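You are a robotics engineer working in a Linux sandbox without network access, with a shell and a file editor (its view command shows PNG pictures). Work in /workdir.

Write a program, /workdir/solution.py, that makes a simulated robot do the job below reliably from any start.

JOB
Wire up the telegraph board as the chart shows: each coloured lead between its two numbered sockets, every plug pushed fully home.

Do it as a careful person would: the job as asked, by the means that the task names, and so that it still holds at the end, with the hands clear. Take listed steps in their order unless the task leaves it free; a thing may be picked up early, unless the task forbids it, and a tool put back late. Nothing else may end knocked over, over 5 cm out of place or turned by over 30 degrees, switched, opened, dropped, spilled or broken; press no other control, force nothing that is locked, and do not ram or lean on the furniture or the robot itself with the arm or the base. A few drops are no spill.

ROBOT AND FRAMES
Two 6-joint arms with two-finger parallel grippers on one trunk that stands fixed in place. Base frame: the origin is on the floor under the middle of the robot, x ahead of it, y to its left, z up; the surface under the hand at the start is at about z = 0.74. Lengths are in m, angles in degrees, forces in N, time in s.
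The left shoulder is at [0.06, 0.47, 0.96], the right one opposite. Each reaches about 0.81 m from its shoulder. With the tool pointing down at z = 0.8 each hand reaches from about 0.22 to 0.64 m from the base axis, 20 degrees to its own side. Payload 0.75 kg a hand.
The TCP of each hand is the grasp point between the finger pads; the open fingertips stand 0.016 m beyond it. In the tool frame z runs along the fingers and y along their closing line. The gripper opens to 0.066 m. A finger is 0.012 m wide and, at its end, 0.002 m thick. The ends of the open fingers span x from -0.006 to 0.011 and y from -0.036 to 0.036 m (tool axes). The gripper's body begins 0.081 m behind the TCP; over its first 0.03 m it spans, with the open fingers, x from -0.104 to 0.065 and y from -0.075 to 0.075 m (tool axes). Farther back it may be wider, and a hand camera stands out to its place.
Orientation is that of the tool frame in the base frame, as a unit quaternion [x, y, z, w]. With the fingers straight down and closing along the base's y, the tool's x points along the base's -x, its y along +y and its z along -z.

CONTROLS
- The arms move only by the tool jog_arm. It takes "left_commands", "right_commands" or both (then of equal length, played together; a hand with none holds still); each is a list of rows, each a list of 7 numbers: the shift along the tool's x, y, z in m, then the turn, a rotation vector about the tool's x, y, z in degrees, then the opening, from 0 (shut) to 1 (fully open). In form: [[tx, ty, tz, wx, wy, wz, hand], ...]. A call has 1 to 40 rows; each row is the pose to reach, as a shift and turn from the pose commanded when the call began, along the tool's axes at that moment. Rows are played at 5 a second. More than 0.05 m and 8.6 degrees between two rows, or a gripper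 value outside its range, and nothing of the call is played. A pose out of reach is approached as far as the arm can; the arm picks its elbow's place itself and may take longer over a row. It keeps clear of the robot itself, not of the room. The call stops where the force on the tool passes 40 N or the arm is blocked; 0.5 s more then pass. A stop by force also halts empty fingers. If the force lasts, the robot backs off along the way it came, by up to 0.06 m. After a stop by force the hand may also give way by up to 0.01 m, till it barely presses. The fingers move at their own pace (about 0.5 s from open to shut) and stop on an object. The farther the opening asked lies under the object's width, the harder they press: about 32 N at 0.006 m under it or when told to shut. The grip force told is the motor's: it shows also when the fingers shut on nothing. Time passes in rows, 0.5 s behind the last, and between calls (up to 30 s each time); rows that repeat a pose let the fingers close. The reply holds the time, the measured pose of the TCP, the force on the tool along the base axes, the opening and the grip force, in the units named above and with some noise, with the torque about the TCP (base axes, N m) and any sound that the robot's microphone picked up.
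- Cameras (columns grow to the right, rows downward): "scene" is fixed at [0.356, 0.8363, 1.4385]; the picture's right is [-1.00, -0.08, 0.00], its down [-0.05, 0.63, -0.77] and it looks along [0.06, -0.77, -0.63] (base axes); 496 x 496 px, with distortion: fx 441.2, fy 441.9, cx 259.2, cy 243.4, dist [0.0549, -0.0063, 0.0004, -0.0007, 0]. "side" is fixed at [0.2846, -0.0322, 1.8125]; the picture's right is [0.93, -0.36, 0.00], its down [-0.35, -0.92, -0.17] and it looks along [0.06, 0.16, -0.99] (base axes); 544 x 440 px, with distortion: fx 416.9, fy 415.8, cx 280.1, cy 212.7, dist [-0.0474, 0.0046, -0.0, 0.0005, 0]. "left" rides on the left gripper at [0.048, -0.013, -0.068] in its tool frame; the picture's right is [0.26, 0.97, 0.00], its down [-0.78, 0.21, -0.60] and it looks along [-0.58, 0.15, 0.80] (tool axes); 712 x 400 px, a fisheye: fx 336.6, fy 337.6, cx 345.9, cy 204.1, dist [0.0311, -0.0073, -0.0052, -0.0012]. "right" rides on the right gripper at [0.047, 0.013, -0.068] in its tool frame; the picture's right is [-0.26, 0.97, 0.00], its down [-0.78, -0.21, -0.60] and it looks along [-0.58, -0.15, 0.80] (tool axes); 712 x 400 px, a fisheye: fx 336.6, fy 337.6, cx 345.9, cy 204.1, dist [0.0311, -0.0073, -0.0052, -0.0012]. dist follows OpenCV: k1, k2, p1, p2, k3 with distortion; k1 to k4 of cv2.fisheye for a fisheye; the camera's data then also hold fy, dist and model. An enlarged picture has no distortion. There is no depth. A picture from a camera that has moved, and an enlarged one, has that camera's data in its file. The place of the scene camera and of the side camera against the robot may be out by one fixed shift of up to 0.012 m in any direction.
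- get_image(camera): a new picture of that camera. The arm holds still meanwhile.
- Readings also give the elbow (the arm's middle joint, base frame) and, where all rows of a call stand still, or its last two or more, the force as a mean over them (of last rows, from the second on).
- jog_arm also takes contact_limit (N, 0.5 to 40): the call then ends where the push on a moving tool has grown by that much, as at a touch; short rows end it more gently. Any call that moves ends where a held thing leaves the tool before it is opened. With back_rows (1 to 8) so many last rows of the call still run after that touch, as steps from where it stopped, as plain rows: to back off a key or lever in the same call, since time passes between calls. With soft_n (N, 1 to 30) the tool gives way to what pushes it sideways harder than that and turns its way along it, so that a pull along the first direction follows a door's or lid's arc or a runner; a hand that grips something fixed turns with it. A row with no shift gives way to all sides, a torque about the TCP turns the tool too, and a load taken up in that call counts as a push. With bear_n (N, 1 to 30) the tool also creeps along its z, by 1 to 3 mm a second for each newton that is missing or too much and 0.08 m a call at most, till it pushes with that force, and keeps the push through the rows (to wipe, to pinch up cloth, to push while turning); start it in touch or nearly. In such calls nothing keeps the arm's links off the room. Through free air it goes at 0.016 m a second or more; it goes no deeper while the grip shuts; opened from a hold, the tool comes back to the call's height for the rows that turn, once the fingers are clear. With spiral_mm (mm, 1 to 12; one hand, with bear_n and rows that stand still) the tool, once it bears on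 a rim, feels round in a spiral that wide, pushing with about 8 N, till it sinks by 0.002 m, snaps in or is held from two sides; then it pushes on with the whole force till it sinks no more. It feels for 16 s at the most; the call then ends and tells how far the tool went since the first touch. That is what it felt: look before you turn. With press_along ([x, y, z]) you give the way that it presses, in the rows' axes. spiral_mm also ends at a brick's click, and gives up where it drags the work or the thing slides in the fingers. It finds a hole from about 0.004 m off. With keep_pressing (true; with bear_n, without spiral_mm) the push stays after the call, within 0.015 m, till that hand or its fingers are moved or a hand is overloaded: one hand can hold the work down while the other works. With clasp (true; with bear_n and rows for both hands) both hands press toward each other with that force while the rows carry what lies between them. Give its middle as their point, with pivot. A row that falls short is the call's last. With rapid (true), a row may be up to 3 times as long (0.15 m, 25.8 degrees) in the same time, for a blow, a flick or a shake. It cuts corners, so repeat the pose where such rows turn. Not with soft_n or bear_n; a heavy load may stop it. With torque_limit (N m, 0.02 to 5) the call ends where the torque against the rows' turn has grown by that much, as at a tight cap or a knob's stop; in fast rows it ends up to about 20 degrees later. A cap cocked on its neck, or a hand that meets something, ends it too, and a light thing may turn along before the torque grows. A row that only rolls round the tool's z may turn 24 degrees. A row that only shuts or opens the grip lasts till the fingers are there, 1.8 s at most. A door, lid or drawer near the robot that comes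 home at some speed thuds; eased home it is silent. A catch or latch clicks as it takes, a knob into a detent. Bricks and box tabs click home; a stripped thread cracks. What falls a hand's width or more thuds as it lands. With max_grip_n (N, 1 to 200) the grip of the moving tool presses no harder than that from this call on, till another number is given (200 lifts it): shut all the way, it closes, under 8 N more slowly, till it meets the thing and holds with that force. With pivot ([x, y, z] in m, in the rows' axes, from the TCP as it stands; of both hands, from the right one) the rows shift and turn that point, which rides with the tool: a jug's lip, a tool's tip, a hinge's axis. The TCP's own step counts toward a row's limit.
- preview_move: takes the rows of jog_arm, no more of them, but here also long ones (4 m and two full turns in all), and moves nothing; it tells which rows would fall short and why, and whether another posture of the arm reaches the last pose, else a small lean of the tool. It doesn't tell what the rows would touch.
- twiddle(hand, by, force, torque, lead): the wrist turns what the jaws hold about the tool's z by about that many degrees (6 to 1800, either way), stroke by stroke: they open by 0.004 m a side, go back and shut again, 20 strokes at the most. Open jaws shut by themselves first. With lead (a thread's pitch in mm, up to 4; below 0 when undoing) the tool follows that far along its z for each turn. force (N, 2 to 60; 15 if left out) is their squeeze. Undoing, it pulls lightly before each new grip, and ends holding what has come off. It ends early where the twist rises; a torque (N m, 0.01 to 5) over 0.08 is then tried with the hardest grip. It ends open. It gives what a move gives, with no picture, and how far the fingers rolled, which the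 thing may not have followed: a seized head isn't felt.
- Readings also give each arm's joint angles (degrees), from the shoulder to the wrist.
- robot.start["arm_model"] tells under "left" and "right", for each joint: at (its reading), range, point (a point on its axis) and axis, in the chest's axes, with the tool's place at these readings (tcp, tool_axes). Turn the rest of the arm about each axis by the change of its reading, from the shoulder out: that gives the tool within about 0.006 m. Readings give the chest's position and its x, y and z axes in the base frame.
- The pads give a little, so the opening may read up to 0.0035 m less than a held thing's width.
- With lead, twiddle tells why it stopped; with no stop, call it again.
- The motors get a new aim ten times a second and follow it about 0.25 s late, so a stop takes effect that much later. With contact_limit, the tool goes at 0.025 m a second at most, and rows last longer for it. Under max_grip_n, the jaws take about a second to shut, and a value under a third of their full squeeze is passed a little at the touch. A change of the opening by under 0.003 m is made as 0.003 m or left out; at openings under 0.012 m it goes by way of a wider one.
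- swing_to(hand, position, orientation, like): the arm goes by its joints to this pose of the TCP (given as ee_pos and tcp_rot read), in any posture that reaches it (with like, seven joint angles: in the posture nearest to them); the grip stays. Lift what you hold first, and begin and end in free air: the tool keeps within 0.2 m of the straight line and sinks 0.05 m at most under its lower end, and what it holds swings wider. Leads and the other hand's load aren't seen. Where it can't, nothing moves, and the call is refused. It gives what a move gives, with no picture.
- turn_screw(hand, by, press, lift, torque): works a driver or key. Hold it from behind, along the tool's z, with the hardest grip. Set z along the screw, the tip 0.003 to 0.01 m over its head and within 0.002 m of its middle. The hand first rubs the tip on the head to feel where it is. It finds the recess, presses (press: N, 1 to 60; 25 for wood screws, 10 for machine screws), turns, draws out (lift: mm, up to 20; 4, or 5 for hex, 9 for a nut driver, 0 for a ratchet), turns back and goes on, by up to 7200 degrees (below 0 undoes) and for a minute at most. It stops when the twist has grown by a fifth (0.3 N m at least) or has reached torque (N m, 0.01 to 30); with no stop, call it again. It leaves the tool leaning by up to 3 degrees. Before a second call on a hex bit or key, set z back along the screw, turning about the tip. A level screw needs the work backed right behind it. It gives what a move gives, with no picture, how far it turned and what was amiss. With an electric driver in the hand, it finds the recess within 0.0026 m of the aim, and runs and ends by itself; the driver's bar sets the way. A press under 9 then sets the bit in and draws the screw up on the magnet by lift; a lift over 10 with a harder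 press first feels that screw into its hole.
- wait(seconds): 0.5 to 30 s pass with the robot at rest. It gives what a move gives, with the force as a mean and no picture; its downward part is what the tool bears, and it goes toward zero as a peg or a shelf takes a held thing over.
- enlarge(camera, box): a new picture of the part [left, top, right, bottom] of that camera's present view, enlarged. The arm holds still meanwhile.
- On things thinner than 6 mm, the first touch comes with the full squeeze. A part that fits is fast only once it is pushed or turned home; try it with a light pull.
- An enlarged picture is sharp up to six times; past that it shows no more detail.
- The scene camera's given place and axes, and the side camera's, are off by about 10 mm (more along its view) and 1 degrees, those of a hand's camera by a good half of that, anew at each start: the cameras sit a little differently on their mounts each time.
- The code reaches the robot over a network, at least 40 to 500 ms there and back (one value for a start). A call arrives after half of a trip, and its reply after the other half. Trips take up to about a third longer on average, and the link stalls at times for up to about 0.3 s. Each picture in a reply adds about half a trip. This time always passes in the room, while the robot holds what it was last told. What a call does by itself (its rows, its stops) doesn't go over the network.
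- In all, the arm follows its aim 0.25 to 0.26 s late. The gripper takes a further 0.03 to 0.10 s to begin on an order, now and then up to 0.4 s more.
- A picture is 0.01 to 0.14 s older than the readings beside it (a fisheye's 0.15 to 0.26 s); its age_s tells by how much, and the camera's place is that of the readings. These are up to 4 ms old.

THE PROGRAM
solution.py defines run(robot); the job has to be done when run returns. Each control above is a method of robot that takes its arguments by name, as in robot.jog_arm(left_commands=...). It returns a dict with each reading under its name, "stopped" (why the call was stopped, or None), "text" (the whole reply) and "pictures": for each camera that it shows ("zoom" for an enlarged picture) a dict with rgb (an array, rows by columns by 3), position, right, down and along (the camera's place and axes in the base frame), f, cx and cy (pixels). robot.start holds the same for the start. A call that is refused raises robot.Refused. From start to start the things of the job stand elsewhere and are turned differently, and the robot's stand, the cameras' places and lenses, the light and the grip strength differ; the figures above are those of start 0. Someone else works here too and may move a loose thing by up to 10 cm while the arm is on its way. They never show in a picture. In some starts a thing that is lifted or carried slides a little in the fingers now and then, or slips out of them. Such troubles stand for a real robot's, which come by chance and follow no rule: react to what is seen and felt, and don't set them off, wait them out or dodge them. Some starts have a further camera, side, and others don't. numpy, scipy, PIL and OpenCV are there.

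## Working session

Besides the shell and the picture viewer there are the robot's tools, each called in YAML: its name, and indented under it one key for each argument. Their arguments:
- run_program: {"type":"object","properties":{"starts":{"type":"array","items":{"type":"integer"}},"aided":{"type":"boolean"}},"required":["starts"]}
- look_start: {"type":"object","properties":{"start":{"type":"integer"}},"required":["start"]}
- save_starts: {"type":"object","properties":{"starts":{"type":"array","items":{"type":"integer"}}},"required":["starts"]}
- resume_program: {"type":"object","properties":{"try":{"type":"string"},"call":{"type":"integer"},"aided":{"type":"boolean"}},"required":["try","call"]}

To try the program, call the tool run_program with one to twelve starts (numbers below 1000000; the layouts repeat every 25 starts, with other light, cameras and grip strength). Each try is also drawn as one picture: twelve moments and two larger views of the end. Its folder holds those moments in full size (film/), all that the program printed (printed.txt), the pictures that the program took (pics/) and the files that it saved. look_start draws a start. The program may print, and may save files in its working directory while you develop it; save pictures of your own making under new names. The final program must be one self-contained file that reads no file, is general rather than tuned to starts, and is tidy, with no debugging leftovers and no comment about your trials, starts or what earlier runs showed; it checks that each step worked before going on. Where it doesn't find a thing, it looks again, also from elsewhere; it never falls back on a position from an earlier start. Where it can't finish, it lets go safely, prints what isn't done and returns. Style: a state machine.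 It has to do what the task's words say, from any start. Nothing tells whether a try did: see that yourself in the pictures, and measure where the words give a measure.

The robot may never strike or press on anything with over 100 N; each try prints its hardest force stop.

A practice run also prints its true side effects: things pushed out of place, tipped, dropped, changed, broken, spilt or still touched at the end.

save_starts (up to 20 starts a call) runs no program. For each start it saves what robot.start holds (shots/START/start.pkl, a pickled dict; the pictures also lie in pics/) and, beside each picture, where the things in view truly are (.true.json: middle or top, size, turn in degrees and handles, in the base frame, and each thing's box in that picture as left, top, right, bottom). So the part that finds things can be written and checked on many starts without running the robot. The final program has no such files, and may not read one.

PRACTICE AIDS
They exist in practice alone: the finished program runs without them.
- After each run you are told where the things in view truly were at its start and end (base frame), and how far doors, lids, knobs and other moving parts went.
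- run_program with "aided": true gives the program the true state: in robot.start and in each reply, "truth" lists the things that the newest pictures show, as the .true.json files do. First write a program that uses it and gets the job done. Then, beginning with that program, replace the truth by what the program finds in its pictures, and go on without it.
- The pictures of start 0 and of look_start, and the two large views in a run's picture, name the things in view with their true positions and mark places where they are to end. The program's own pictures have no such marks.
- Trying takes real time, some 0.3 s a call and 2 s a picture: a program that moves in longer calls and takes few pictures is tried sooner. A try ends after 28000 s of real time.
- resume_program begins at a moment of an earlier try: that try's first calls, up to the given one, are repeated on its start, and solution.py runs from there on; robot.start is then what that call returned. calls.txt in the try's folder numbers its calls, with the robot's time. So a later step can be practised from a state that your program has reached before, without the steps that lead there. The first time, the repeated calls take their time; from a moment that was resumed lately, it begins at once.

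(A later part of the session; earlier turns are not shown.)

```bash
cd /workdir && cat src/c_board.py src/d_plug.py src/e_chart.py
```

```text
# ---------------------------------------------------------------- board and calibration

SOCKET_ROW = np.array([(2 - k // 2) * 0.135 + (0.5 - k % 2) * 0.052 for k in range(10)])
SOCKET_HEIGHT = 0.037
RING_RADIUS, HOLE_RADIUS = 0.0079, 0.003


def table_grey(view):
    """The table's colour in a picture that shows some of it."""
    x, y = np.meshgrid(np.linspace(0.28, 0.6, 60), np.linspace(-0.4, 0.6, 120))
    points = np.stack([x, y, 0 * x + TABLE_Z], -1)
    rgb = view.sample(view.project(points))[view.shows(points, 0.08)]
    rgb = rgb[(rgb.min(1) > 0.72 * rgb.max(1)) & (rgb.max(1) > 75)]
    return np.median(rgb, 0) if len(rgb) > 100 else view.arm.grey


def brassiness(view, pixels):
    rgb = view.sample(pixels) / view.arm.grey
    return 0.5 * (rgb[..., 0] + rgb[..., 1]) - rgb[..., 2], rgb.mean(-1)


def find_rings(view, face, reach, sizes=(1.0,)):
    """Brass rings within reach of the socket row, as (y, z) on the plane of the board's face."""
    cell, half = 0.0005, int(22 * max(sizes))
    ys = np.arange(SOCKET_ROW[-1] - 2 * reach - 0.012, SOCKET_ROW[0] + 2 * reach + 0.012, cell)
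    zs = np.arange(-reach - 0.012, reach + 0.012, cell)
    Y, Z = np.meshgrid(ys, zs)
    pixels = view.project(face.outward(np.stack([0 * Y, Y, Z], -1)))
    yellow, bright = (channel.astype(np.float32) for channel in brassiness(view, pixels))
    radii = [np.hypot(*np.mgrid[-half:half + 1, -half:half + 1]) * cell / size for size in sizes]
    shapes = [cv2.GaussianBlur(((r < RING_RADIUS) & (r > HOLE_RADIUS)).astype(np.float32), (0, 0), 1.5) for r in radii]
    scores = np.array([cv2.matchTemplate(yellow, shape, cv2.TM_CCOEFF_NORMED) for shape in shapes])
    score = scores.max(0)
    peaks = (score > 0.78) & (score == cv2.dilate(score, np.ones((15, 15))))
    rings = []
    for i, j in np.argwhere(peaks[1:-1, 1:-1]) + 1:
        patch, k = np.s_[i:i + 2 * half + 1, j:j + 2 * half + 1], scores[:, i, j].argmax()
        brass, plate = shapes[k] > 0.8, np.abs(radii[k] - RING_RADIUS - 0.0022) < 0.0008
        brightness = np.median(bright[patch][brass])
        if (view.lens.shows(pixels[patch][radii[k] < RING_RADIUS + 0.001], 1).all()
                and np.median(bright[patch][plate]) < 0.7 * brightness
                and np.median(yellow[patch][brass]) > 0.2 * brightness):
            dy, dz = peak_offset(*score[i, j - 1:j + 2]), peak_offset(*score[i - 1:i + 2, j])
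            rings.append((ys[j + half] + dy * cell, zs[i + half] + dz * cell))
    return np.array(rings).reshape(-1, 2)


def number_row(rings, doubt):
    """Number a row of rings that may be seen up to doubt away from its place: {socket: ring}."""
    best = {}
    for trio in itertools.combinations(np.argsort(-rings[:, 0]), 3):
        y, z = rings[list(trio)].T
        if y[0] - y[2] < 0.17:
            continue
        in_line = np.abs(rings[:, 1] - z[0] - (rings[:, 0] - y[0]) * (z[2] - z[0]) / (y[2] - y[0])) < 0.004
        if not in_line[trio[1]] or in_line.sum() <= len(best):
            continue
        for sockets in itertools.product(*(np.flatnonzero(np.abs(SOCKET_ROW - v) < doubt) for v in y)):
            s = SOCKET_ROW[list(sockets)]
            if not (s[0] > s[1] > s[2] and 0.65 < (y[0] - y[2]) / (s[0] - s[2]) < 1.5):
                continue
            scale, shift, slant = np.linalg.lstsq(np.stack([s, np.ones(3), -s * y], 1), y, rcond=None)[0]
            gaps = np.abs(((scale * SOCKET_ROW + shift) / (1 + slant * SOCKET_ROW))[:, None] - rings[:, 0])
            gaps[:, ~in_line] = 1
            found = {k: gaps[k].argmin() for k in range(10) if gaps[k].min() < 0.003}
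            if abs(slant) < 0.9 and len(found) > len(best):
                best = found
    return best


class Board:
    """The board's face, and the arms' calibration, fitted to every sighting of the sockets.

    The face's x points into the sockets, its y along their row, and its origin is the row's middle.
    """

    ARM_SPREAD = np.r_[np.radians([0.8, 0.5, 0.5, 2.5, 1.5, 2.5]), [0.006] * 3, np.radians([0.4] * 3)]
    SPREAD = np.r_[0.1, 0.1, 0.001, 0.3, ARM_SPREAD, ARM_SPREAD]

    def __init__(self, arms):
        self.arms = arms
        self.expected = np.r_[0.55, 0.1, TABLE_Z + SOCKET_HEIGHT, 0.0, np.zeros(24)]
        self.forget()

    def forget(self):
        self.sightings, self.finger_maps = [], {}
        self.adopt(self.expected)

    def adopt(self, values):
        self.values = values
        self.face = Pose(values[:3], spin(UP * values[3]))
        self.heading = np.degrees(values[3])
        self.table = values[2] - SOCKET_HEIGHT
        for arm, own in zip(self.arms, values[4:].reshape(2, 12)):
            arm.offsets = own[:6]
            arm.mount = Pose(arm.nominal_mount.p + own[6:9], spin(own[9:]) @ arm.nominal_mount.R)

    def socket(self, index):
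        """A socket's frame, which is that of a plug seated in it."""
        return Pose(self.face.outward([0, SOCKET_ROW[index], 0]), self.face.R)

    def clearance(self, tool, width):
        """How far a hand keeps off the board, with its base plate and the things on top of it."""
        points = self.face.inward(tool.outward(np.vstack([both_fingers(FINGER_HULL, width), BODY_HULL])))
        steps = np.array([(-0.008, -0.028), (0.0, 0.031), (0.012, 0.103)])
        return np.maximum(steps[:, 0] - points[:, :1], points[:, 2:] - steps[:, 1]).min()

    def note_sockets(self, view):
        """Keep the sockets that a picture shows; returns their number."""
        if any(arm is view.arm for arm, *_ in self.sightings):
            rings = find_rings(view, self.face, 0.02)
            gaps = np.hypot(SOCKET_ROW[:, None] - rings[:, 0], rings[:, 1])
            found = {k: gaps[k].argmin() for k in range(10) if gaps[k].min(initial=1) < 0.02}
        else:
            rings = find_rings(view, self.face, 0.11, (0.8, 1.0, 1.25))
            found = number_row(rings, 0.065 if self.sightings else 0.2)
            if len(found) < 5 or not (self.sightings or min(found) < 2 and max(found) > 7):
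                return 0
        if found:
            points = self.face.outward([[0, *rings[i]] for i in found.values()])
            self.sightings.append((view.arm, view.q, list(found), unit(view.camera.inward(points))))
        return len(found)

    def note_fingers(self, views):
        """Keep each pixel's distance from the open fingers, which are what stays dark in all views."""
        still = np.percentile([view.rgb.mean(-1) for view in views], 75, axis=0).astype(np.float32)
        large = cv2.resize(still, None, fx=4, fy=4, interpolation=cv2.INTER_CUBIC)
        dark = (large < 0.62 * np.median(still[20:150, 250:450])).astype(np.uint8)
        distance = cv2.distanceTransform(1 - dark, cv2.DIST_L2, 5) - cv2.distanceTransform(dark, cv2.DIST_L2, 5)
        self.finger_maps[views[0].arm] = cv2.GaussianBlur(distance / 4, (0, 0), 1).astype(float)

    def misses(self, values):
        """How far sockets and fingers were seen from where they should be, in about a third of a pixel."""
        self.adopt(values)
        sockets = self.face.outward(SOCKET_ROW[:, None] * [0, 1, 0])
        parts = [1000 * (unit((arm.forward(q + arm.offsets) @ arm.mount).inward(sockets[numbers])) - rays)
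                 for arm, q, numbers, rays in self.sightings]
        for arm, distance in self.finger_maps.items():
            pixels = arm.lens.project(arm.mount.inward(both_fingers(FINGER_EDGES, FULL_OPENING)))
            gaps = ndimage.map_coordinates(distance, 4 * pixels[:, ::-1].T + 1.5, order=1, mode="nearest")
            parts.append(0.7 * gaps[:, None] * [1, 0, 0])
        return np.concatenate(parts).ravel()

    def fit(self):
        """Refit everything; returns the typical miss."""
        weights = np.ones_like(self.misses(self.values))
        for _ in range(3):
            values = least_squares(
                lambda v: np.r_[weights * self.misses(v), 0.6 * (v - self.expected) / self.SPREAD],
                self.values, x_scale=self.SPREAD, max_nfev=6).x
            misses = np.linalg.norm(self.misses(values).reshape(-1, 3), axis=1)
            weights = np.repeat(1 / np.sqrt(1 + (misses / 1.5) ** 2), 3)
        return np.median(misses)


def fit_ring(view, socket, cover):
    """The socket as a close picture shows it, with part of its ring behind the body cover."""
    angles = np.linspace(0, 2 * np.pi, 72, endpoint=False)
    spokes = np.stack([0 * angles, np.cos(angles), np.sin(angles)], 1)
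    for reach in (0.004, 0.002, 0.001):
        radii = RING_RADIUS + np.arange(-reach - 0.0005, reach + 0.00055, 0.0001)
        points = socket.outward(radii[:, None] * spokes[:, None])
        yellow, _ = brassiness(view, view.project(points))
        seen = view.shows(points, 0.008) & ~view.behind(cover, points, 0.012)
        drop = (yellow[:, :-6] - yellow[:, 6:]) * (seen[:, :-6] & seen[:, 6:] & (yellow[:, 6:] < 0.6 * yellow[:, :-6]))
        rows = np.flatnonzero(drop.max(1) > max(0.12, 0.5 * drop.max()))
        if len(rows) < 14:
            return None
        near = np.abs(np.arange(drop.shape[1]) - drop.argmax(1)[:, None]) <= 5
        share = np.maximum(drop - 0.3 * drop.max(1, keepdims=True), 0)[rows] * near[rows]
        edge = socket.outward((share @ radii[3:-3] / share.sum(1))[:, None] * spokes[rows]) - view.camera.p

        def gaps(shift):
            centre = socket.outward(shift) - view.camera.p
            on_face = edge * (centre @ socket.R[:, 0] / (edge @ socket.R[:, 0]))[:, None]
            return (np.linalg.norm(on_face - centre, axis=1) - RING_RADIUS) / 0.0002

        shift = least_squares(lambda v: np.r_[gaps(v), v[0] / 0.00002], np.zeros(3),
                              x_scale=0.001, loss="soft_l1", f_scale=0.5).x
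        socket = socket.shifted(socket.R @ shift)
    return socket if (np.abs(gaps(np.zeros(3))) < 1.5).sum() >= 14 else None


# ---------------------------------------------------------------- plugs

# A plug's frame has its origin in the middle of the body's front face and its x along the pin.
PLUG_RADIUS, PIN_LENGTH, CORD_LENGTH = 0.0067, 0.0133, 0.33
PLUG_PROFILE = [(0.0, 0.005), (-0.0024, PLUG_RADIUS), (-0.0268, PLUG_RADIUS), (-0.0308, 0.0043)]
PLUG_MIDDLE, PIN_TIP, PLUG_TAIL = (np.array([x, 0.0, 0.0]) for x in (-0.015, PIN_LENGTH, -0.039))
PLUG_SKIN = np.array([(s, r * np.cos(a), r * np.sin(a)) for s, r in PLUG_PROFILE
                      for a in np.linspace(0, 2 * np.pi, 64, endpoint=False)])
PLUG_HULL = np.vstack([PLUG_SKIN[::4], PIN_TIP, PLUG_TAIL])
TINTS = {"red": (0.66, 0.18, 0.16), "yellow": (0.51, 0.40, 0.09), "green": (0.20, 0.55, 0.25),
         "blue": (0.19, 0.28, 0.53), "white": (0.35, 0.33, 0.32)}


def tint_of(ratio):
    return (ratio + 0.04) / (ratio.sum(-1, keepdims=True) + 0.12) - 1 / 3


def likeness(ratio, colour):
    """From 0 to 1, how much colours, given relative to a neutral grey, look like a lead's."""
    tint = tint_of(ratio)
    strength = np.linalg.norm(tint, axis=-1)
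    if colour == "white":
        return ramp(strength, 0.09, 0.06) * ramp(ratio.mean(-1), 0.45, 0.7)
    own = np.array(TINTS[colour]) - 1 / 3
    along = tint @ unit(own)
    return ramp(along / np.linalg.norm(own), 0.2, 0.6) * ramp(along / (strength + 1e-6), 0.88, 0.95)


def outline(view, plug):
    """Points on the body's outline in the plug's frame, with their pixels and outward normals."""
    pixels = view.project(plug.outward(PLUG_SKIN))
    hull = cv2.convexHull(pixels.astype(np.float32), returnPoints=False)[:, 0]
    points, normals = [], []
    for a, b in zip(hull, np.roll(hull, -1)):
        count = int(np.linalg.norm(PLUG_SKIN[b] - PLUG_SKIN[a]) / 0.0009) + 1
        dx, dy = unit(pixels[b] - pixels[a])
        normal = np.array([dy, -dx]) * np.sign(np.array([dy, -dx]) @ (pixels[a] - pixels.mean(0)))
        for part in (np.arange(count) + 0.5) / count:
            points.append(PLUG_SKIN[a] + part * (PLUG_SKIN[b] - PLUG_SKIN[a]))
            normals.append(normal)
    points = np.array(points)
    return points, view.project(plug.outward(points)), np.array(normals)


Edges = namedtuple("Edges", "points normals pixels strength usable")


def find_edges(view, plug, colour, reach):
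    """For each point of a plug's outline, the best edge within reach of it."""
    points, pixels, normals = outline(view, plug)
    middle = plug.outward(PLUG_MIDDLE)
    aside = unit(np.cross(middle - view.camera.p, view.camera.R[:, 0]))
    scale = np.linalg.norm(view.project(middle + 0.001 * aside) - view.project(middle)) / 0.001
    pitch = max(0.5, 0.00008 * scale)
    count = int(max(reach * scale / pitch, 3))
    steps = np.arange(-count - 6, count + 7) * pitch
    tangents = 2 * pitch * normals[:, ::-1] * [1, -1]
    lines = pixels[:, None] + steps[None, :, None] * normals[:, None]
    colours = np.mean([view.sample(lines + k * tangents[:, None]) for k in (-1, 0, 1)], 0)
    like = likeness(colours / view.arm.grey, colour)
    contrast = np.linalg.norm(colours[:, 8:-4] - colours[:, 4:-8], axis=-1)
    if colour == "white":
        worth = np.minimum(contrast, 12 + 0.15 * contrast) * like[:, :-12]
    else:
        worth = np.minimum(contrast, 25 + 0.15 * contrast) * like[:, :-12] * (1 - 0.9 * like[:, 12:])
    worth[:, 1:-1] *= (contrast[:, 1:-1] >= contrast[:, :-2]) & (contrast[:, 1:-1] > contrast[:, 2:])
    best = 1 + (worth * (1 - 0.3 * np.linspace(-1, 1, worth.shape[1]) ** 2))[:, 1:-1].argmax(1)
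    rows = np.arange(len(best))
    offset = steps[best + 6] + pitch * peak_offset(*(contrast[rows, best + k] for k in (-1, 0, 1)))
    usable = view.shows(plug.outward(points), 0.006)
    strength = ramp(worth[rows, best], 3, 15) * usable
    return Edges(points, normals / scale, pixels + offset[:, None] * normals, strength, usable)


def fit_plug(view, plug, colour, prior):
    """Fit a plug to its outline in a view. Returns it, and the share of the outline that agrees."""
    def changed(v):
        turn = spin([0, *v[3:]])
        return plug @ Pose(v[:3] + PLUG_MIDDLE - turn @ PLUG_MIDDLE, turn)

    def gaps(pose):
        return ((view.project(pose.outward(edges.points)) - edges.pixels) * edges.normals).sum(1)

    def misses(v):
        return np.r_[weights * gaps(changed(v)) / 0.0005, prior(changed(v)), v / [0.01, 0.01, 0.01, 0.5, 0.5]]

    for reach in (0.004, 0.003, 0.002, 0.001, 0.0006):
        edges = find_edges(view, plug, colour, reach)
        weights, v = edges.strength, np.zeros(5)
        for _ in range(3):
            v = least_squares(misses, v, x_scale=[0.001, 0.001, 0.001, 0.05, 0.05], max_nfev=3).x
            weights = edges.strength / (1 + (gaps(changed(v)) / (0.2 * reach)) ** 2) ** 0.75
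        plug = changed(v)
    agree = (np.abs(gaps(plug)) < 0.0004) & (edges.strength > 0.2)
    return plug, agree.sum() / max(edges.usable.sum(), 0.4 * len(agree))


# ---------------------------------------------------------------- the table

def plug_templates(cell, half):
    """For each heading, weights that score a lying plug's body, its free rim and its cord's end."""
    u, v = np.mgrid[-half:half + 1, -half:half + 1] * cell
    templates = {}
    for heading in range(-180, 180, 10):
        c, s, _ = level(heading)
        along, aside = u * c + v * s + PLUG_MIDDLE[0], np.abs(v * c - u * s)

        def zone(back, front, width):
            return (along > back) & (along < front) & (aside < width)

        rim = zone(-0.042, 0.012, 0.013) & ~zone(-0.035, 0.005, 0.009) & ~zone(-1, -0.03, 0.005)
        zones = zone(-0.029, -0.002, 0.0048), rim, zone(-0.045, -0.033, 0.002), zone(0.004, 0.016, 0.002)
        templates[heading] = sum(weight * z / z.sum() for weight, z in zip((1, -0.6, 0.3, -0.3), zones))
    return templates


class Table:
    """What the hand cameras have seen of the table in front of the board."""

    CELL, HALF = 0.001, 34
    CORNER, SIZE = np.array([0.2, -0.45, 0.0]), (420, 1100)

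    def __init__(self, board):
        self.board = board
        self.templates = plug_templates(self.CELL, self.HALF)
        self.clutter = np.full(self.SIZE, 0.2, np.float32)
        self.last_seen = {colour: [] for colour in TINTS}

    def cells(self, points):
        return np.moveaxis((points - self.CORNER)[..., :2] / self.CELL, -1, 0)

    def clutter_at(self, points):
        return ndimage.map_coordinates(self.clutter, self.cells(points), order=1, cval=1.0)

    def overhead(self, view, window, height, seated):
        """A window of the table as from above: its points, their colours and which of them are seen."""
        i, j = np.mgrid[window]
        points = self.CORNER + np.stack([i * self.CELL, j * self.CELL, 0 * i + self.board.table + height], -1)
        seen = view.shows(points, 0.02) & (self.board.face.inward(points)[..., 0] < -0.006)
        for index in seated:
            seen &= ~view.behind(self.board.socket(index).outward(PLUG_HULL), points, 0.02)
        rgb = view.sample(view.project(points))
        if seen.sum() < 500:
            return points, np.ones_like(rgb), np.zeros_like(seen)
        grey = np.median(rgb[seen], 0)
        filled = np.where(seen[..., None], rgb, grey).astype(np.uint8)
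        background = cv2.resize(cv2.medianBlur(filled[::3, ::3].copy(), 17), seen.shape[::-1])
        return points, rgb / np.maximum(background, 1), seen

    def survey(self, view, around, radius, colours, seated):
        """Note the clutter around a point, and return the loose plugs there: {colour: [pose]}."""
        view.arm.grey = table_grey(view)
        middle = self.cells(around)
        window = tuple(slice(max(0, int(m - radius / self.CELL)), min(size, int(m + radius / self.CELL)))
                       for m, size in zip(middle, self.SIZE))
        _, ratio, seen = self.overhead(view, window, 0.002, seated)
        busy = np.maximum(ramp(np.linalg.norm(tint_of(ratio), axis=-1), 0.04, 0.09), ramp(ratio.mean(-1), 1.1, 1.2))
        self.clutter[window][seen] = busy[seen]
        points, ratio, seen = self.overhead(view, window, PLUG_RADIUS, seated)
        found = {}
        for colour in colours:
            like = likeness(ratio, colour) * seen
            if colour == "white":
                like *= ramp(ratio.mean(-1), 1.02, 1.15)
            plugs = list(filter(None, (self.refine(view, guess, colour) for guess in self.candidates(points, like))))
            found[colour] = [plug for plug in plugs
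                             if view.shows(plug.outward(np.linspace(1.15 * PLUG_TAIL, PIN_TIP, 7))).all()]
            places = [plug.outward(PLUG_MIDDLE) for plug in plugs]
            self.last_seen[colour] = places + [
                old for old in self.last_seen[colour]
                if (np.abs(old - around).max() > radius - 0.03 or not view.shows(old, 0.1))
                and all(np.linalg.norm(old - place) > 0.02 for place in places)]
        return found

    def candidates(self, points, like):
        """Rough poses of the plugs in a map of likeness."""
        like = like.astype(np.float32)
        thick = cv2.blur(like, (7, 7)) > 0.72
        if not thick.any():
            return []
        i, j = np.nonzero(thick)
        part = np.s_[max(i.min() - self.HALF, 0):i.max() + self.HALF, max(j.min() - self.HALF, 0):j.max() + self.HALF]
        scores = np.array([cv2.filter2D(like[part], -1, template, borderType=cv2.BORDER_CONSTANT)
                           for template in self.templates.values()])
        score, poses = scores.max(0) * thick[part], []
        while score.max() > 0.62 and len(poses) < 4:
            cell = np.unravel_index(score.argmax(), score.shape)
            R = about(UP, list(self.templates)[scores[:, cell[0], cell[1]].argmax()])
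            poses.append(Pose(points[part][cell] - R @ PLUG_MIDDLE, R))
            score[(np.abs(poses[-1].inward(points[part]) - PLUG_MIDDLE)[..., :2] < [0.028, 0.009]).all(-1)] = 0
        return poses

    def refine(self, view, guess, colour):
        """A lying plug's exact pose, or None if the picture does not bear the guess out."""
        def lying(plug):
            return [(plug.outward(PLUG_MIDDLE)[2] - self.board.table - PLUG_RADIUS) / 0.001, plug.R[2, 0] / 0.015]

        plug, agreement = fit_plug(view, guess, colour, lying)
        return plug if agreement > (0.6 if colour == "white" else 0.42) else None


# ---------------------------------------------------------------- the chart

def dark_blocks(dark):
    """The corners of each block-shaped patch: top left, top right, bottom right, bottom left."""
    blocks = []
    for contour in cv2.findContours(dark, cv2.RETR_EXTERNAL, cv2.CHAIN_APPROX_NONE)[0]:
        hull = cv2.convexHull(contour)[:, 0]
        corners = hull[(hull @ [[-1, 1, 1, -1], [-1, -1, 1, 1]]).argmax(0)].astype(np.float32)
        area = cv2.contourArea(hull)
        if 1200 < area < 12000 and min(cv2.contourArea(contour), cv2.contourArea(corners)) > 0.6 * area:
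            blocks.append(corners)
    return sorted(blocks, key=lambda corners: corners[:, 0].mean())


def read_chart(view, plane):
    """The colour of the line that leaves each of the chart's ten terminals, or None if unsure.

    The chart draws the five units as dark blocks in a row, with two lines going down from each.
    """
    z, y = np.mgrid[0.16:-0.16:-0.001, 0.4:-0.4:-0.001]
    points = plane.outward(np.stack([0 * y, y, z], -1))
    rgb, seen = view.sample(view.project(points)), view.shows(points)
    if seen.sum() < 20000:
        return None
    dark = seen & (rgb.max(-1) < 0.5 * np.percentile(rgb.max(-1)[seen], 75))
    blocks = dark_blocks(cv2.morphologyEx(dark.astype(np.uint8), cv2.MORPH_OPEN, np.ones((3, 3))))
    square = np.float32([(0, 0), (1, 0), (1, 1), (0, 1)])
    for row in itertools.combinations(blocks, 5):
        steps = np.diff([corners[2:].mean(0) for corners in row], axis=0)
        if np.linalg.norm(np.diff(steps, axis=0), axis=1).max() > 0.15 * np.linalg.norm(steps, axis=1).mean():
            continue
        colours = []
        for corners in row:
            warp = cv2.getPerspectiveTransform(square, corners)
            below = cv2.warpPerspective(rgb, warp @ [[0.01, 0, 0], [0, 0.01, 1.04], [0, 0, 1]], (100, 7),
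                                        flags=cv2.INTER_LINEAR | cv2.WARP_INVERSE_MAP).mean(0)
            paper = np.median(np.vstack([below[:12], below[44:56], below[88:]]), 0)
            for part in below[12:44], below[56:88]:
                widths = {colour: likeness(part / paper, colour).sum() for colour in TINTS if colour != "white"}
                colours.append(max(widths, key=widths.get) if max(widths.values()) > 3 else "white")
        if all(colours.count(colour) == 2 for colour in TINTS):
            return colours
    return None
```

```bash
cd /workdir && cat dbg2.py && ls runs | tail -12 && cat runs/020_start0/out.txt | cut -c1-200 | tail -70; nproc
```

```text
from dbg import *
ims=[]
for a in sys.argv[3:]:
    name,ns=a.split(':'); R=Run(name)
    for b in ns.split(','):
        if b.isdigit(): L=[int(b)]
        elif '-' in b: lo,hi=map(int,b.split('-')); L=[n for n in R.files if lo<=n<=hi]
        else: L=[n for n in R.files if R.log[n][5]==b]
        for n in L:
            im=R.draw(n,float(sys.argv[2])); cv2.putText(im,name[-7:],(5,42),0,0.6,(255,0,255),2); ims.append(im)
save('/workdir/v/s.png',mont(ims,int(sys.argv[1])))
017_start7
017_start8
017_start9
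018_start0
019_start0
019_start1
019_start2
019_start3
020_start0
020_start1
020_start2
020_start5
[326]   gap 9 1.2 [-0.2  0.3] ag [0.84, 0.86, 0.85] ring None
[330] pick_up blue right (22, 0, 0) [ 414. -141.  748.] h-17 -> [365. -20. 748.] h-0 cost 0.7
[338]   grasp w 0.0118 32.1 off [ 2.8 -0.5 11.9] plug dz 0.2 open 27.8
[339] lay_down blue right (22, 0, 0) [ 414. -141.  748.] h-17 -> [365. -20. 748.] h-0 cost 0.7
[350] pick_up blue left (22, -10, 0) [373. -20. 747.] h46 -> 6 cost 2.2
[364]   grasp w 0.012 32.2 off [ 1.9  0.5 15.4] plug dz -0.5 open 28.3
[369]   measure [ 1.6 15.5] p22.4 -> [ 0.6 16.1] p22.5 ag 0.72/6 ring [ 0.  -0.1  0.1] tip [-18.5   1.4   0.3]
[386]   push 6 aim [0. 0.] IN snap n 8 8 entry [-1.3 -1.1  0.1] idle 8.0 5.0/11 5.9/12 9.0/13 10.3/16 11.1/27 11.9/16 12.1/28 12.2/21 16.4/15
[389]   gap 6 -0.6 [ 0.3 -0.5] ag [0.86, 0.86, 0.46] ring [-0.   0.   0.5]
[395] pick_up yellow left (22, 10, 0) [339. 348. 748.] h-6 -> 4 cost 1.2
[402]   grasp w 0.012 32.0 off [ 1.2  0.5 15.8] plug dz 0.5 open 27.8
[406]   measure [ 1.9 15.5] p22.3 -> [ 2.  13.9] p24.0 ag 0.73/6 ring [ 0.  -0.7  0.6] tip [-18.7  -0.7   0.5]
[418]   push 4 aim [0. 0.] IN snap n 6 5 entry [-0.3  0.4 -0.3] idle 6.0 2.6/11 4.5/8 6.1/12 7.5/12 8.8/12 11.8/17
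[421]   gap 4 None None ag [0.55, 0.55, 0.41] ring None
[423] pick_up yellow left (35, 0, 0) [356. 391. 748.] h79 -> 7 cost 1.6
[431]   grasp w 0.0118 32.3 off [ 3.7 -0.3 11.3] plug dz 0.6 open 27.6
[435]   measure [ 3.7 11.4] p35.5 -> [ 2.7 13.8] p33.4 ag 0.65/6 ring [ 0.  -0.2  0.1] tip [-17.   -1.   -1.2]
[449]   push 7 aim [0. 0.] IN snap n 7 6 entry [-1.1  0.2  0.3] idle 7.0 4.6/14 5.9/5 6.8/12 9.1/16 10.0/19 12.0/22 14.0/15
[452]   gap 7 1.4 [-1.3 -0.2] ag [0.63, 0.61, 0.63] ring [-0.   0.1  0.1]
[454] pick_up red left (22, 0, 0) [409. 274. 748.] h78 -> 2 cost 0.0
[466]   grasp w 0.0118 32.2 off [ 3.9  0.1 12. ] plug dz -0.3 open 27.4
[470]   measure [ 3.8 12.1] p22.6 -> [ 4.5 11. ] p23.0 ag 0.79/1 ring [ 0.  -0.1  0.2] tip [-19.2  -0.2   1.9]
[485]   push 2 aim [0. 0.] IN snap n 7 7 entry [-1.4  0.3  0.8] idle 7.0 3.9/12 5.8/10 6.8/12 8.7/13 8.8/18 10.1/20 12.9/16 14.4/19
[488]   gap 2 0.1 [0.7 0.6] ag [0.86, 0.86, 0.48] ring [-0.   0.   0.4]
[492] pick_up red left (22, 0, 0) [476. 131. 748.] h62 -> 5 cost 0.2
[502] !! pick_up: something is in the fingers' way
[502] recover
[505] pick_up red left (22, 0, 0) [477. 131. 748.] h61 -> 5 cost 0.2
[510] !! pick_up: something is in the fingers' way
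[510] recover
[513] pick_up red left (22, 0, 0) [476. 130. 748.] h61 -> 5 cost 0.2
[519] !! pick_up: something is in the fingers' way
[519] recover
[522] pick_up red left (22, 0, 0) [478. 132. 748.] h62 -> 5 cost 0.2
[528] !! pick_up: something is in the fingers' way
[528] recover
[531] pick_up red left (22, 0, 0) [477. 132. 748.] h62 -> 5 cost 0.2
[540] !! pick_up: something is in the fingers' way
[540] recover
[543] pick_up red left (22, 0, 0) [478. 132. 748.] h62 -> 5 cost 0.2
[549] !! pick_up: something is in the fingers' way
[549] recover
[552] pick_up red left (18, 0, 0) [477. 132. 748.] h62 -> 5 cost 0.2
[558] !! pick_up: something is in the fingers' way
[558] recover
[561] pick_up red left (22, 0, 0) [478. 132. 748.] h62 -> 5 cost 0.2
[570] !! pick_up: something is in the fingers' way
[570] recover
[573] pick_up red left (22, -5, 0) [485. 128. 748.] h57 -> 5 cost 0.6
[579] !! pick_up: something is in the fingers' way
[579] recover
[582] pick_up red left (22, -5, 0) [485. 128. 748.] h56 -> 5 cost 0.6
[588] !! pick_up: something is in the fingers' way
[588] recover
[591] pick_up red left (22, -5, 0) [486. 129. 748.] h57 -> 5 cost 0.6
[597] !! pick_up: something is in the fingers' way
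[597] recover
[598] inspect
[600]   gap 1 -0.1 [0.3 0. ] ag [0.9, 0.9, 0.71] ring [-0.  -0.1  0.3]
[602]   gap 2 -0.2 [ 1.2 -0.1] ag [0.85, 0.85, 0.47] ring [-0.  -0.   0.4]
[604]   gap 3 1.0 [-0.1  0. ] ag [0.91, 0.9, 0.73] ring [-0.  -0.1  0.1]
[606]   gap 4 None None ag [0.55, 0.55, 0.4] ring None
[608]   gap 6 1.7 [-1.3 -1.1] ag [0.74, 0.74, 0.74] ring None
[610]   gap 7 0.9 [-1.  -0.2] ag [0.64, 0.64, 0.54] ring [-0.   0.2  0.3]
[613]   gap 9 0.9 [-0.5 -0. ] ag [0.83, 0.83, 0.84] ring [-0.  -0.1  0.5]
[615]   gap 10 -0.2 [-0.9 -0.4] ag [0.8, 0.82, 0.46] ring [-0.  -0.1  0.4]
[615] finish
[616] !! Not done: the red plug is not home in socket 5.
[616] !! Not done: the green plug is not home in socket 8.
[616] cpu 112.553518711 home [1, 2, 3, 4, 6, 7, 9, 10] t 853.3
2
```

```bash
cd /workdir && head -60 runs/020_start0/out.txt | cut -c1-180; python3 dbg2.py 3 0.8 020_start0:488-512; ls runs/020_start0 runs/020_start0/film
```

```text
[42] face [540.   99.5 778.3] -0.08
[49] pick_up white left (22, -10, 0) [457. -32. 748.] h-5 -> 1 cost 1.7
[56]   grasp w 0.0118 32.3 off [ 3.7 -0.  13.8] plug dz 1.5 open 28.1
[60]   measure [ 4.7 13.9] p21.8 -> [ 5.5 13.9] p22.2 ag 0.89/1 ring [-0.   0.1  0.1] tip [-20.3  -0.9   1.2]
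[73]   push 1 aim [0. 0.] IN snap n 7 5 entry [-1.7 -0.2 -0.6] idle 7.0 3.7/12 6.8/7 8.1/12 8.5/18 11.4/19 13.6/18
[76]   gap 1 -0.4 [0.1 0.2] ag [0.91, 0.91, 0.76] ring [-0.  -0.2  0.3]
[78] pick_up white left (22, 0, 0) [411. 104. 748.] h-88 -> 3 cost 0.0
[87]   grasp w 0.0118 31.8 off [ 4.   0.4 11.8] plug dz 0.5 open 27.8
[91]   measure [ 4.8 11.7] p21.9 -> [10.7  9.9] p18.6 ag 0.87/1 ring [0.  0.2 0.4] tip [-24.7  -0.6   2.8]
[106]   push 3 aim [0. 0.] IN snap n 10 4 entry [0.2 0.2 1. ] idle 7.0 6.2/10 8.3/6 9.7/12 10.9/15 12.6/21
[109]   gap 3 1.1 [-0.3  0. ] ag [0.91, 0.91, 0.68] ring [-0.  -0.1  0.1]
[113] pick_up green left (22, 0, 0) [451. 106. 748.] h-30 -> [405.  -0. 748.] h-0 cost 0.3
[124]   grasp w 0.0118 31.4 off [ 6.6  1.5 11.4] plug dz -0.5 open 27.8
[125] lay_down green left (22, 0, 0) [451. 106. 748.] h-30 -> [405.  -0. 748.] h-0 cost 0.3
[141] pick_up green right (22, 5, 0) [403.  -0. 748.] h-26 -> 10 cost 0.7
[155]   grasp w 0.012 32.2 off [ 4.3 -2.4 13.9] plug dz -1.0 open 27.8
[160]   measure [ 4.4 14. ] p22.9 -> [ 5.  12.5] p23.8 ag 0.74/6 ring [0.  0.2 0.1] tip [-19.9   1.7   2.8]
[174]   push 10 aim [0. 0.] IN snap n 8 5 entry [-1.9  0.1  0.3] idle 7.0 4.9/12 5.7/9 8.7/12 10.0/18 10.9/20 15.3/12
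[177]   gap 10 -0.0 [-0.6 -0.3] ag [0.85, 0.82, 0.47] ring None
[184] pick_up green left (18, 0, 0) [470. 122. 748.] h67 -> [365.  -0. 748.] h-0 cost 1.3
[191] !! pick_up: something is in the fingers' way
[191] recover
[196] pick_up green left (18, 0, 0) [470. 121. 748.] h66 -> [365.  -0. 748.] h-0 cost 1.3
[202] !! pick_up: something is in the fingers' way
[202] recover
[207] pick_up green left (18, 0, 0) [470. 120. 748.] h67 -> [365.  -0. 748.] h-0 cost 1.3
[213] !! pick_up: something is in the fingers' way
[213] recover
[218] pick_up green left (18, 0, 0) [472. 120. 748.] h67 -> [365.  -0. 748.] h-0 cost 1.4
[227] !! pick_up: something is in the fingers' way
[227] recover
[232] pick_up green left (18, 0, 0) [472. 120. 748.] h67 -> [365.  -0. 748.] h-0 cost 1.4
[238] !! pick_up: something is in the fingers' way
[238] recover
[243] pick_up green left (18, 0, 0) [473. 118. 748.] h64 -> [365.  -0. 748.] h-0 cost 1.3
[249] !! pick_up: something is in the fingers' way
[249] recover
[254] pick_up green left (18, 0, 0) [474. 118. 748.] h64 -> [365.  -0. 748.] h-0 cost 1.3
[260] !! pick_up: something is in the fingers' way
[260] recover
[265] pick_up green left (18, 0, 0) [474. 118. 748.] h64 -> [365.  -0. 748.] h-0 cost 1.4
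[271] !! pick_up: something is in the fingers' way
[271] recover
[276] pick_up green left (18, 0, 0) [475. 118. 748.] h64 -> [365.  -0. 748.] h-0 cost 1.4
[282] !! pick_up: something is in the fingers' way
[282] recover
[287] pick_up green left (18, 0, 0) [476. 117. 748.] h63 -> [365.  -0. 748.] h-0 cost 1.4
[293] !! pick_up: something is in the fingers' way
[293] recover
[297] pick_up blue right (22, 0, 0) [ 384. -205.  748.] h-8 -> 9 cost 0.0
[305]   grasp w 0.0118 31.7 off [ 3.9  0.3 11.5] plug dz -0.0 open 27.8
[309]   measure [ 4.1 11. ] p21.9 -> [ 3.8 11. ] p22.6 ag 0.75/6 ring [-0.   0.1 -0.1] tip [-18.2   2.3  -0.7]
[323]   push 9 aim [0. 0.] IN snap n 7 6 entry [-1.2  0.   0.3] idle 7.0 4.3/15 4.7/12 6.9/14 8.3/14 9.4/18 12.6/16 13.4/20
[326]   gap 9 1.2 [-0.2  0.3] ag [0.84, 0.86, 0.85] ring None
[330] pick_up blue right (22, 0, 0) [ 414. -141.  748.] h-17 -> [365. -20. 748.] h-0 cost 0.7
[338]   grasp w 0.0118 32.1 off [ 2.8 -0.5 11.9] plug dz 0.2 open 27.8
[339] lay_down blue right (22, 0, 0) [ 414. -141.  748.] h-17 -> [365. -20. 748.] h-0 cost 0.7
[350] pick_up blue left (22, -10, 0) [373. -20. 747.] h46 -> 6 cost 2.2
[364]   grasp w 0.012 32.2 off [ 1.9  0.5 15.4] plug dz -0.5 open 28.3
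[369]   measure [ 1.6 15.5] p22.4 -> [ 0.6 16.1] p22.5 ag 0.72/6 ring [ 0.  -0.1  0.1] tip [-18.5   1.4   0.3]
runs/020_start0:
calls.txt
film
film.png
log.pkl
out.txt
pics
printed.txt
solution.py

runs/020_start0/film:
00_0s.png
01_46s.png
02_82s.png
03_126s.png
04_157s.png
05_220s.png
06_272s.png
07_374s.png
08_466s.png
09_645s.png
10_758s.png
11_853s.png
```

View /workdir/v/s.png

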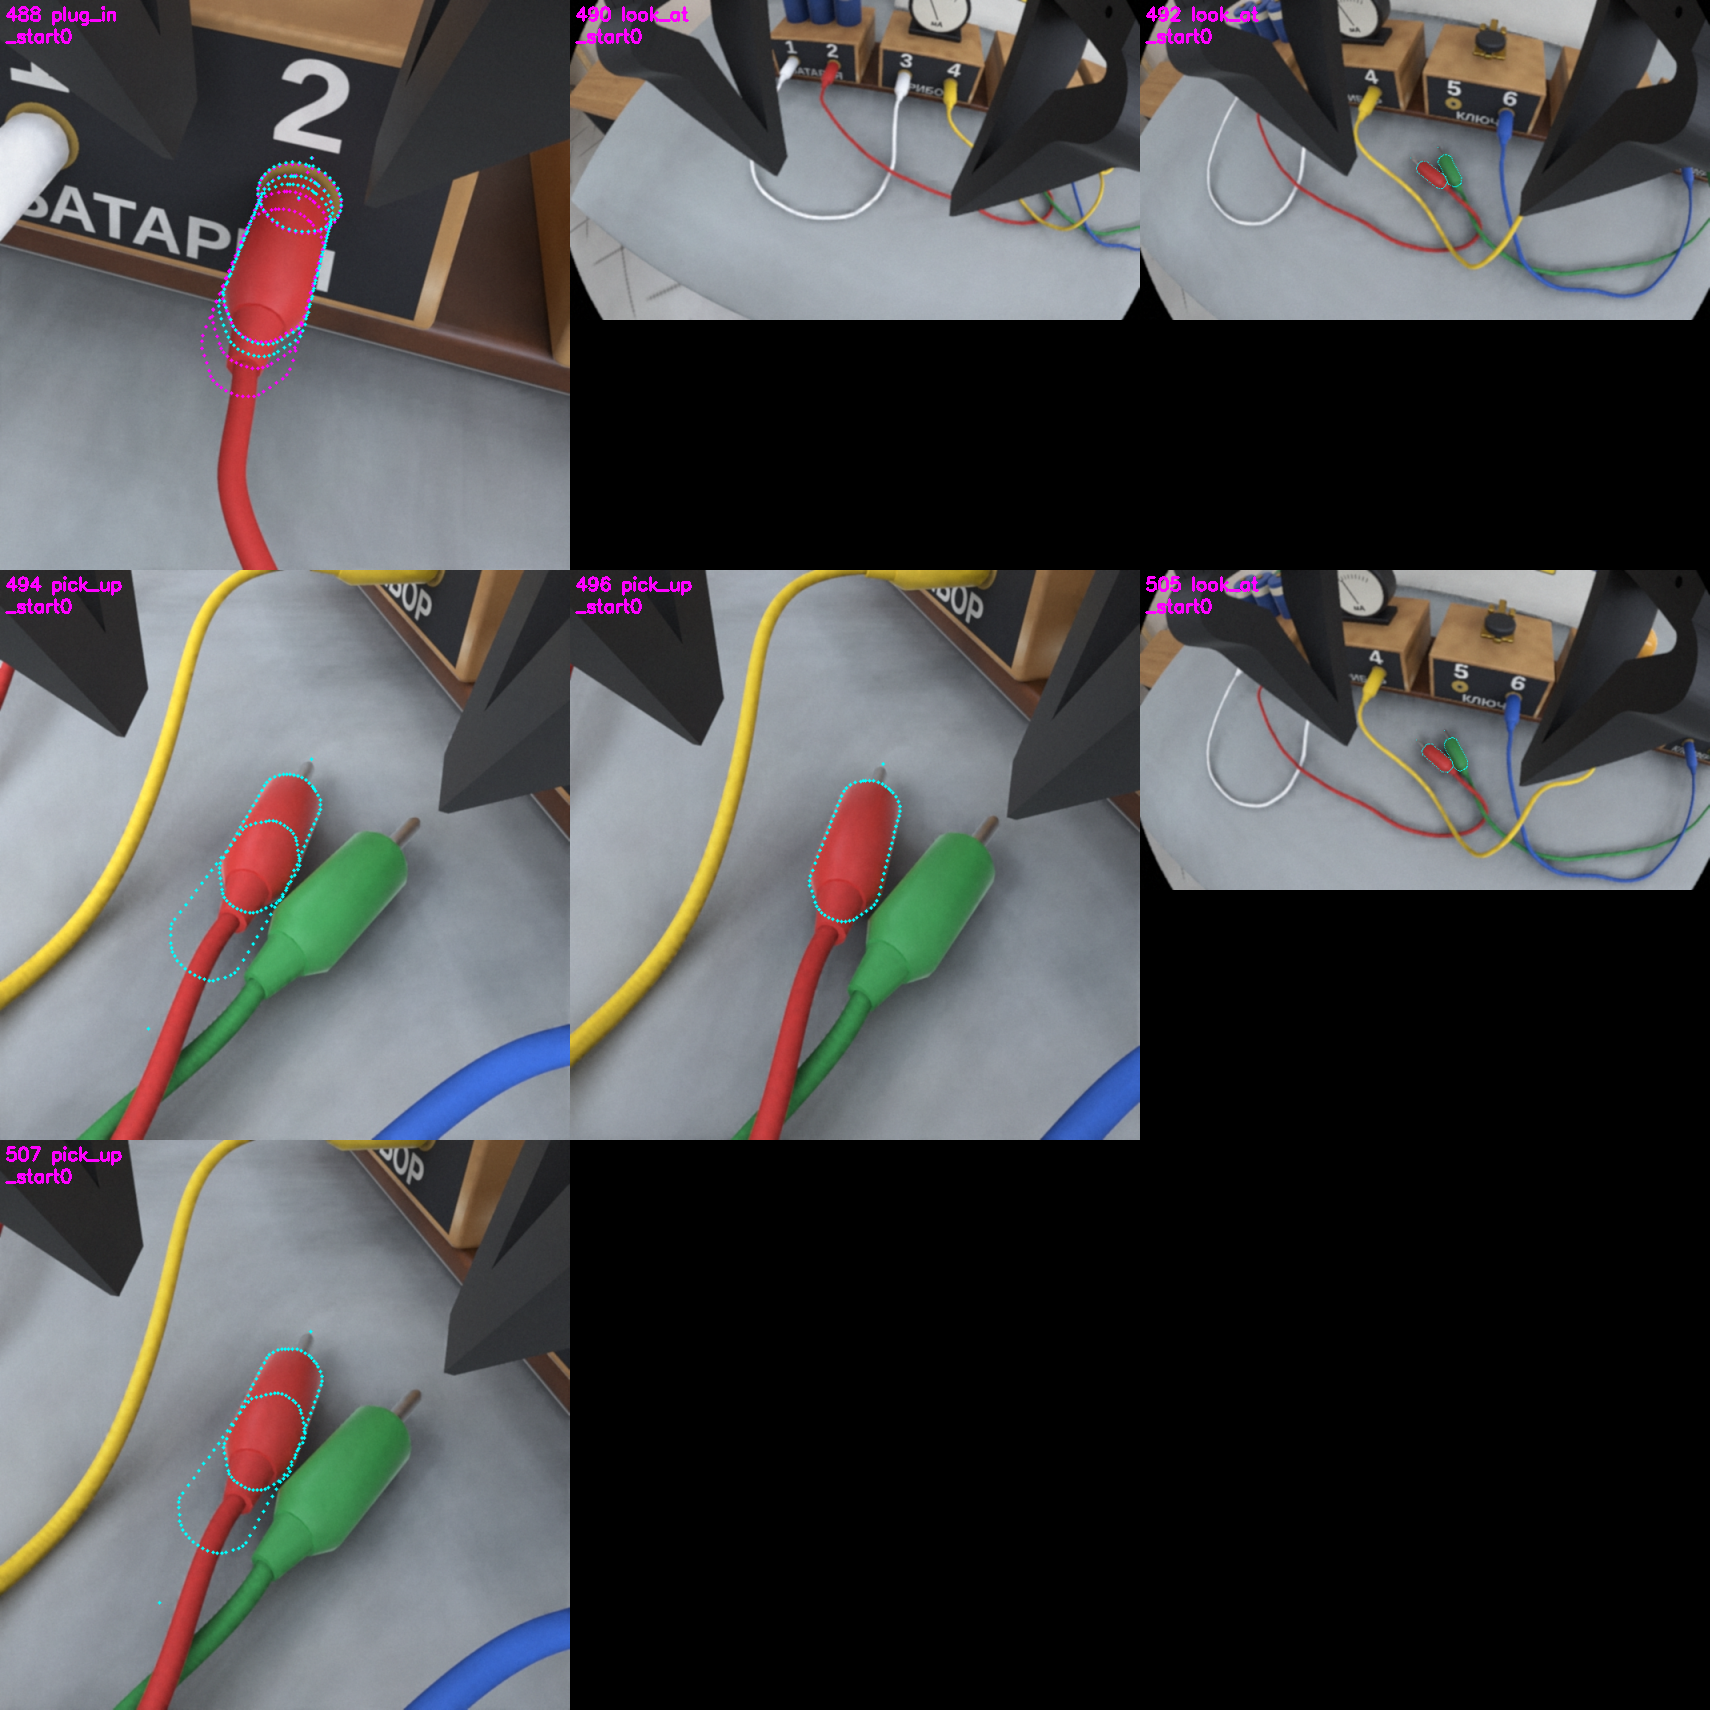

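```bash
cd /workdir && awk -F'[][]' '$2>=355 && $2<=500' runs/020_start5/out.txt | cut -c1-200; python3 dbg2.py 4 0.55 020_start5:360-404
```

```text
[357]   gap 7 -0.8 [-1.6 -0.5] ag [0.64, 0.64, 0.48] ring [-0.   0.1  0.2]
[359] pick_up yellow left (22, 0, 0) [465. 348. 743.] h92 -> 4 cost 0.0
[370]   grasp w 0.0117 28.6 off [ 2.7  0.3 12. ] plug dz 0.6 open 28.1
[377]   measure [ 3.4 11.9] p22.0 -> [ 3.9 10.4] p23.5 ag 0.67/6 ring [-0.  -2.7 -0.4] tip [-22.2   1.4  -1.2]
[394]   push 4 aim [0. 0.] JAM SILENT n 13 3 entry [-0.8 -4.4  1.3] idle 4.0 0.5/12 0.5/18 0.6/18 0.6/19
[399]   measure [ 3.9 10.4] p23.5 -> [4.7 9.2] p25.1 ag 0.72/6 ring [-0.   2.8  0.6] tip [-25.1  -8.1  -2.2]
[404]   measure [4.7 9.2] p25.1 -> [5.  8.7] p26.2 ag 0.70/6 ring [-0.   0.1 -0. ] tip [-20.3  -0.8  -2.3]
[418]   push 4 aim [0. 0.] IN snap n 8 5 entry [ 0.7 -0.5 -0.1] idle 7.0 4.7/10 6.3/11 7.4/14 8.9/18 10.0/19 12.6/17
[421]   gap 4 -0.6 [ 1.1 -0.1] ag [0.63, 0.53, 0.51] ring None
[423] pick_up red left (22, 0, 0) [403. 103. 743.] h-98 -> 5 cost 0.0
[435]   grasp w 0.0117 28.2 off [ 4.7 -2.1 12.2] plug dz 0.2 open 28.5
[439]   measure [ 5.1 12.1] p22.2 -> [ 6.2 10.1] p20.8 ag 0.79/1 ring [-0.   0.5 -0.6] tip [-23.2  -0.7   3.7]
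[453]   push 5 aim [0. 0.] IN snap n 8 5 entry [-0.3  0.9  0.3] idle 7.0 3.1/12 4.2/11 7.5/11 8.0/17 9.5/21 12.8/11
[456]   gap 5 0.4 [ 0.3 -0.2] ag [0.81, 0.81, 0.46] ring [-0.  -0.6  0.9]
[458] pick_up red left (22, 0, 0) [464. 176. 743.] h-22 -> 2 cost 0.0
[478]   grasp w 0.0125 28.2 off [ 5.   0.5 13.1] plug dz 0.5 open 28.1
[482] !! insert: the plug does not sit in the fingers as it should
[482] recover
[485] lay_down red left (22, 0, 0) [454. 342. 808.] h0 -> [427. 312. 743.] h30 cost 0.5
[499] pick_up red left (22, 0, 0) [436. 302. 742.] h63 -> 2 cost 0.0
```

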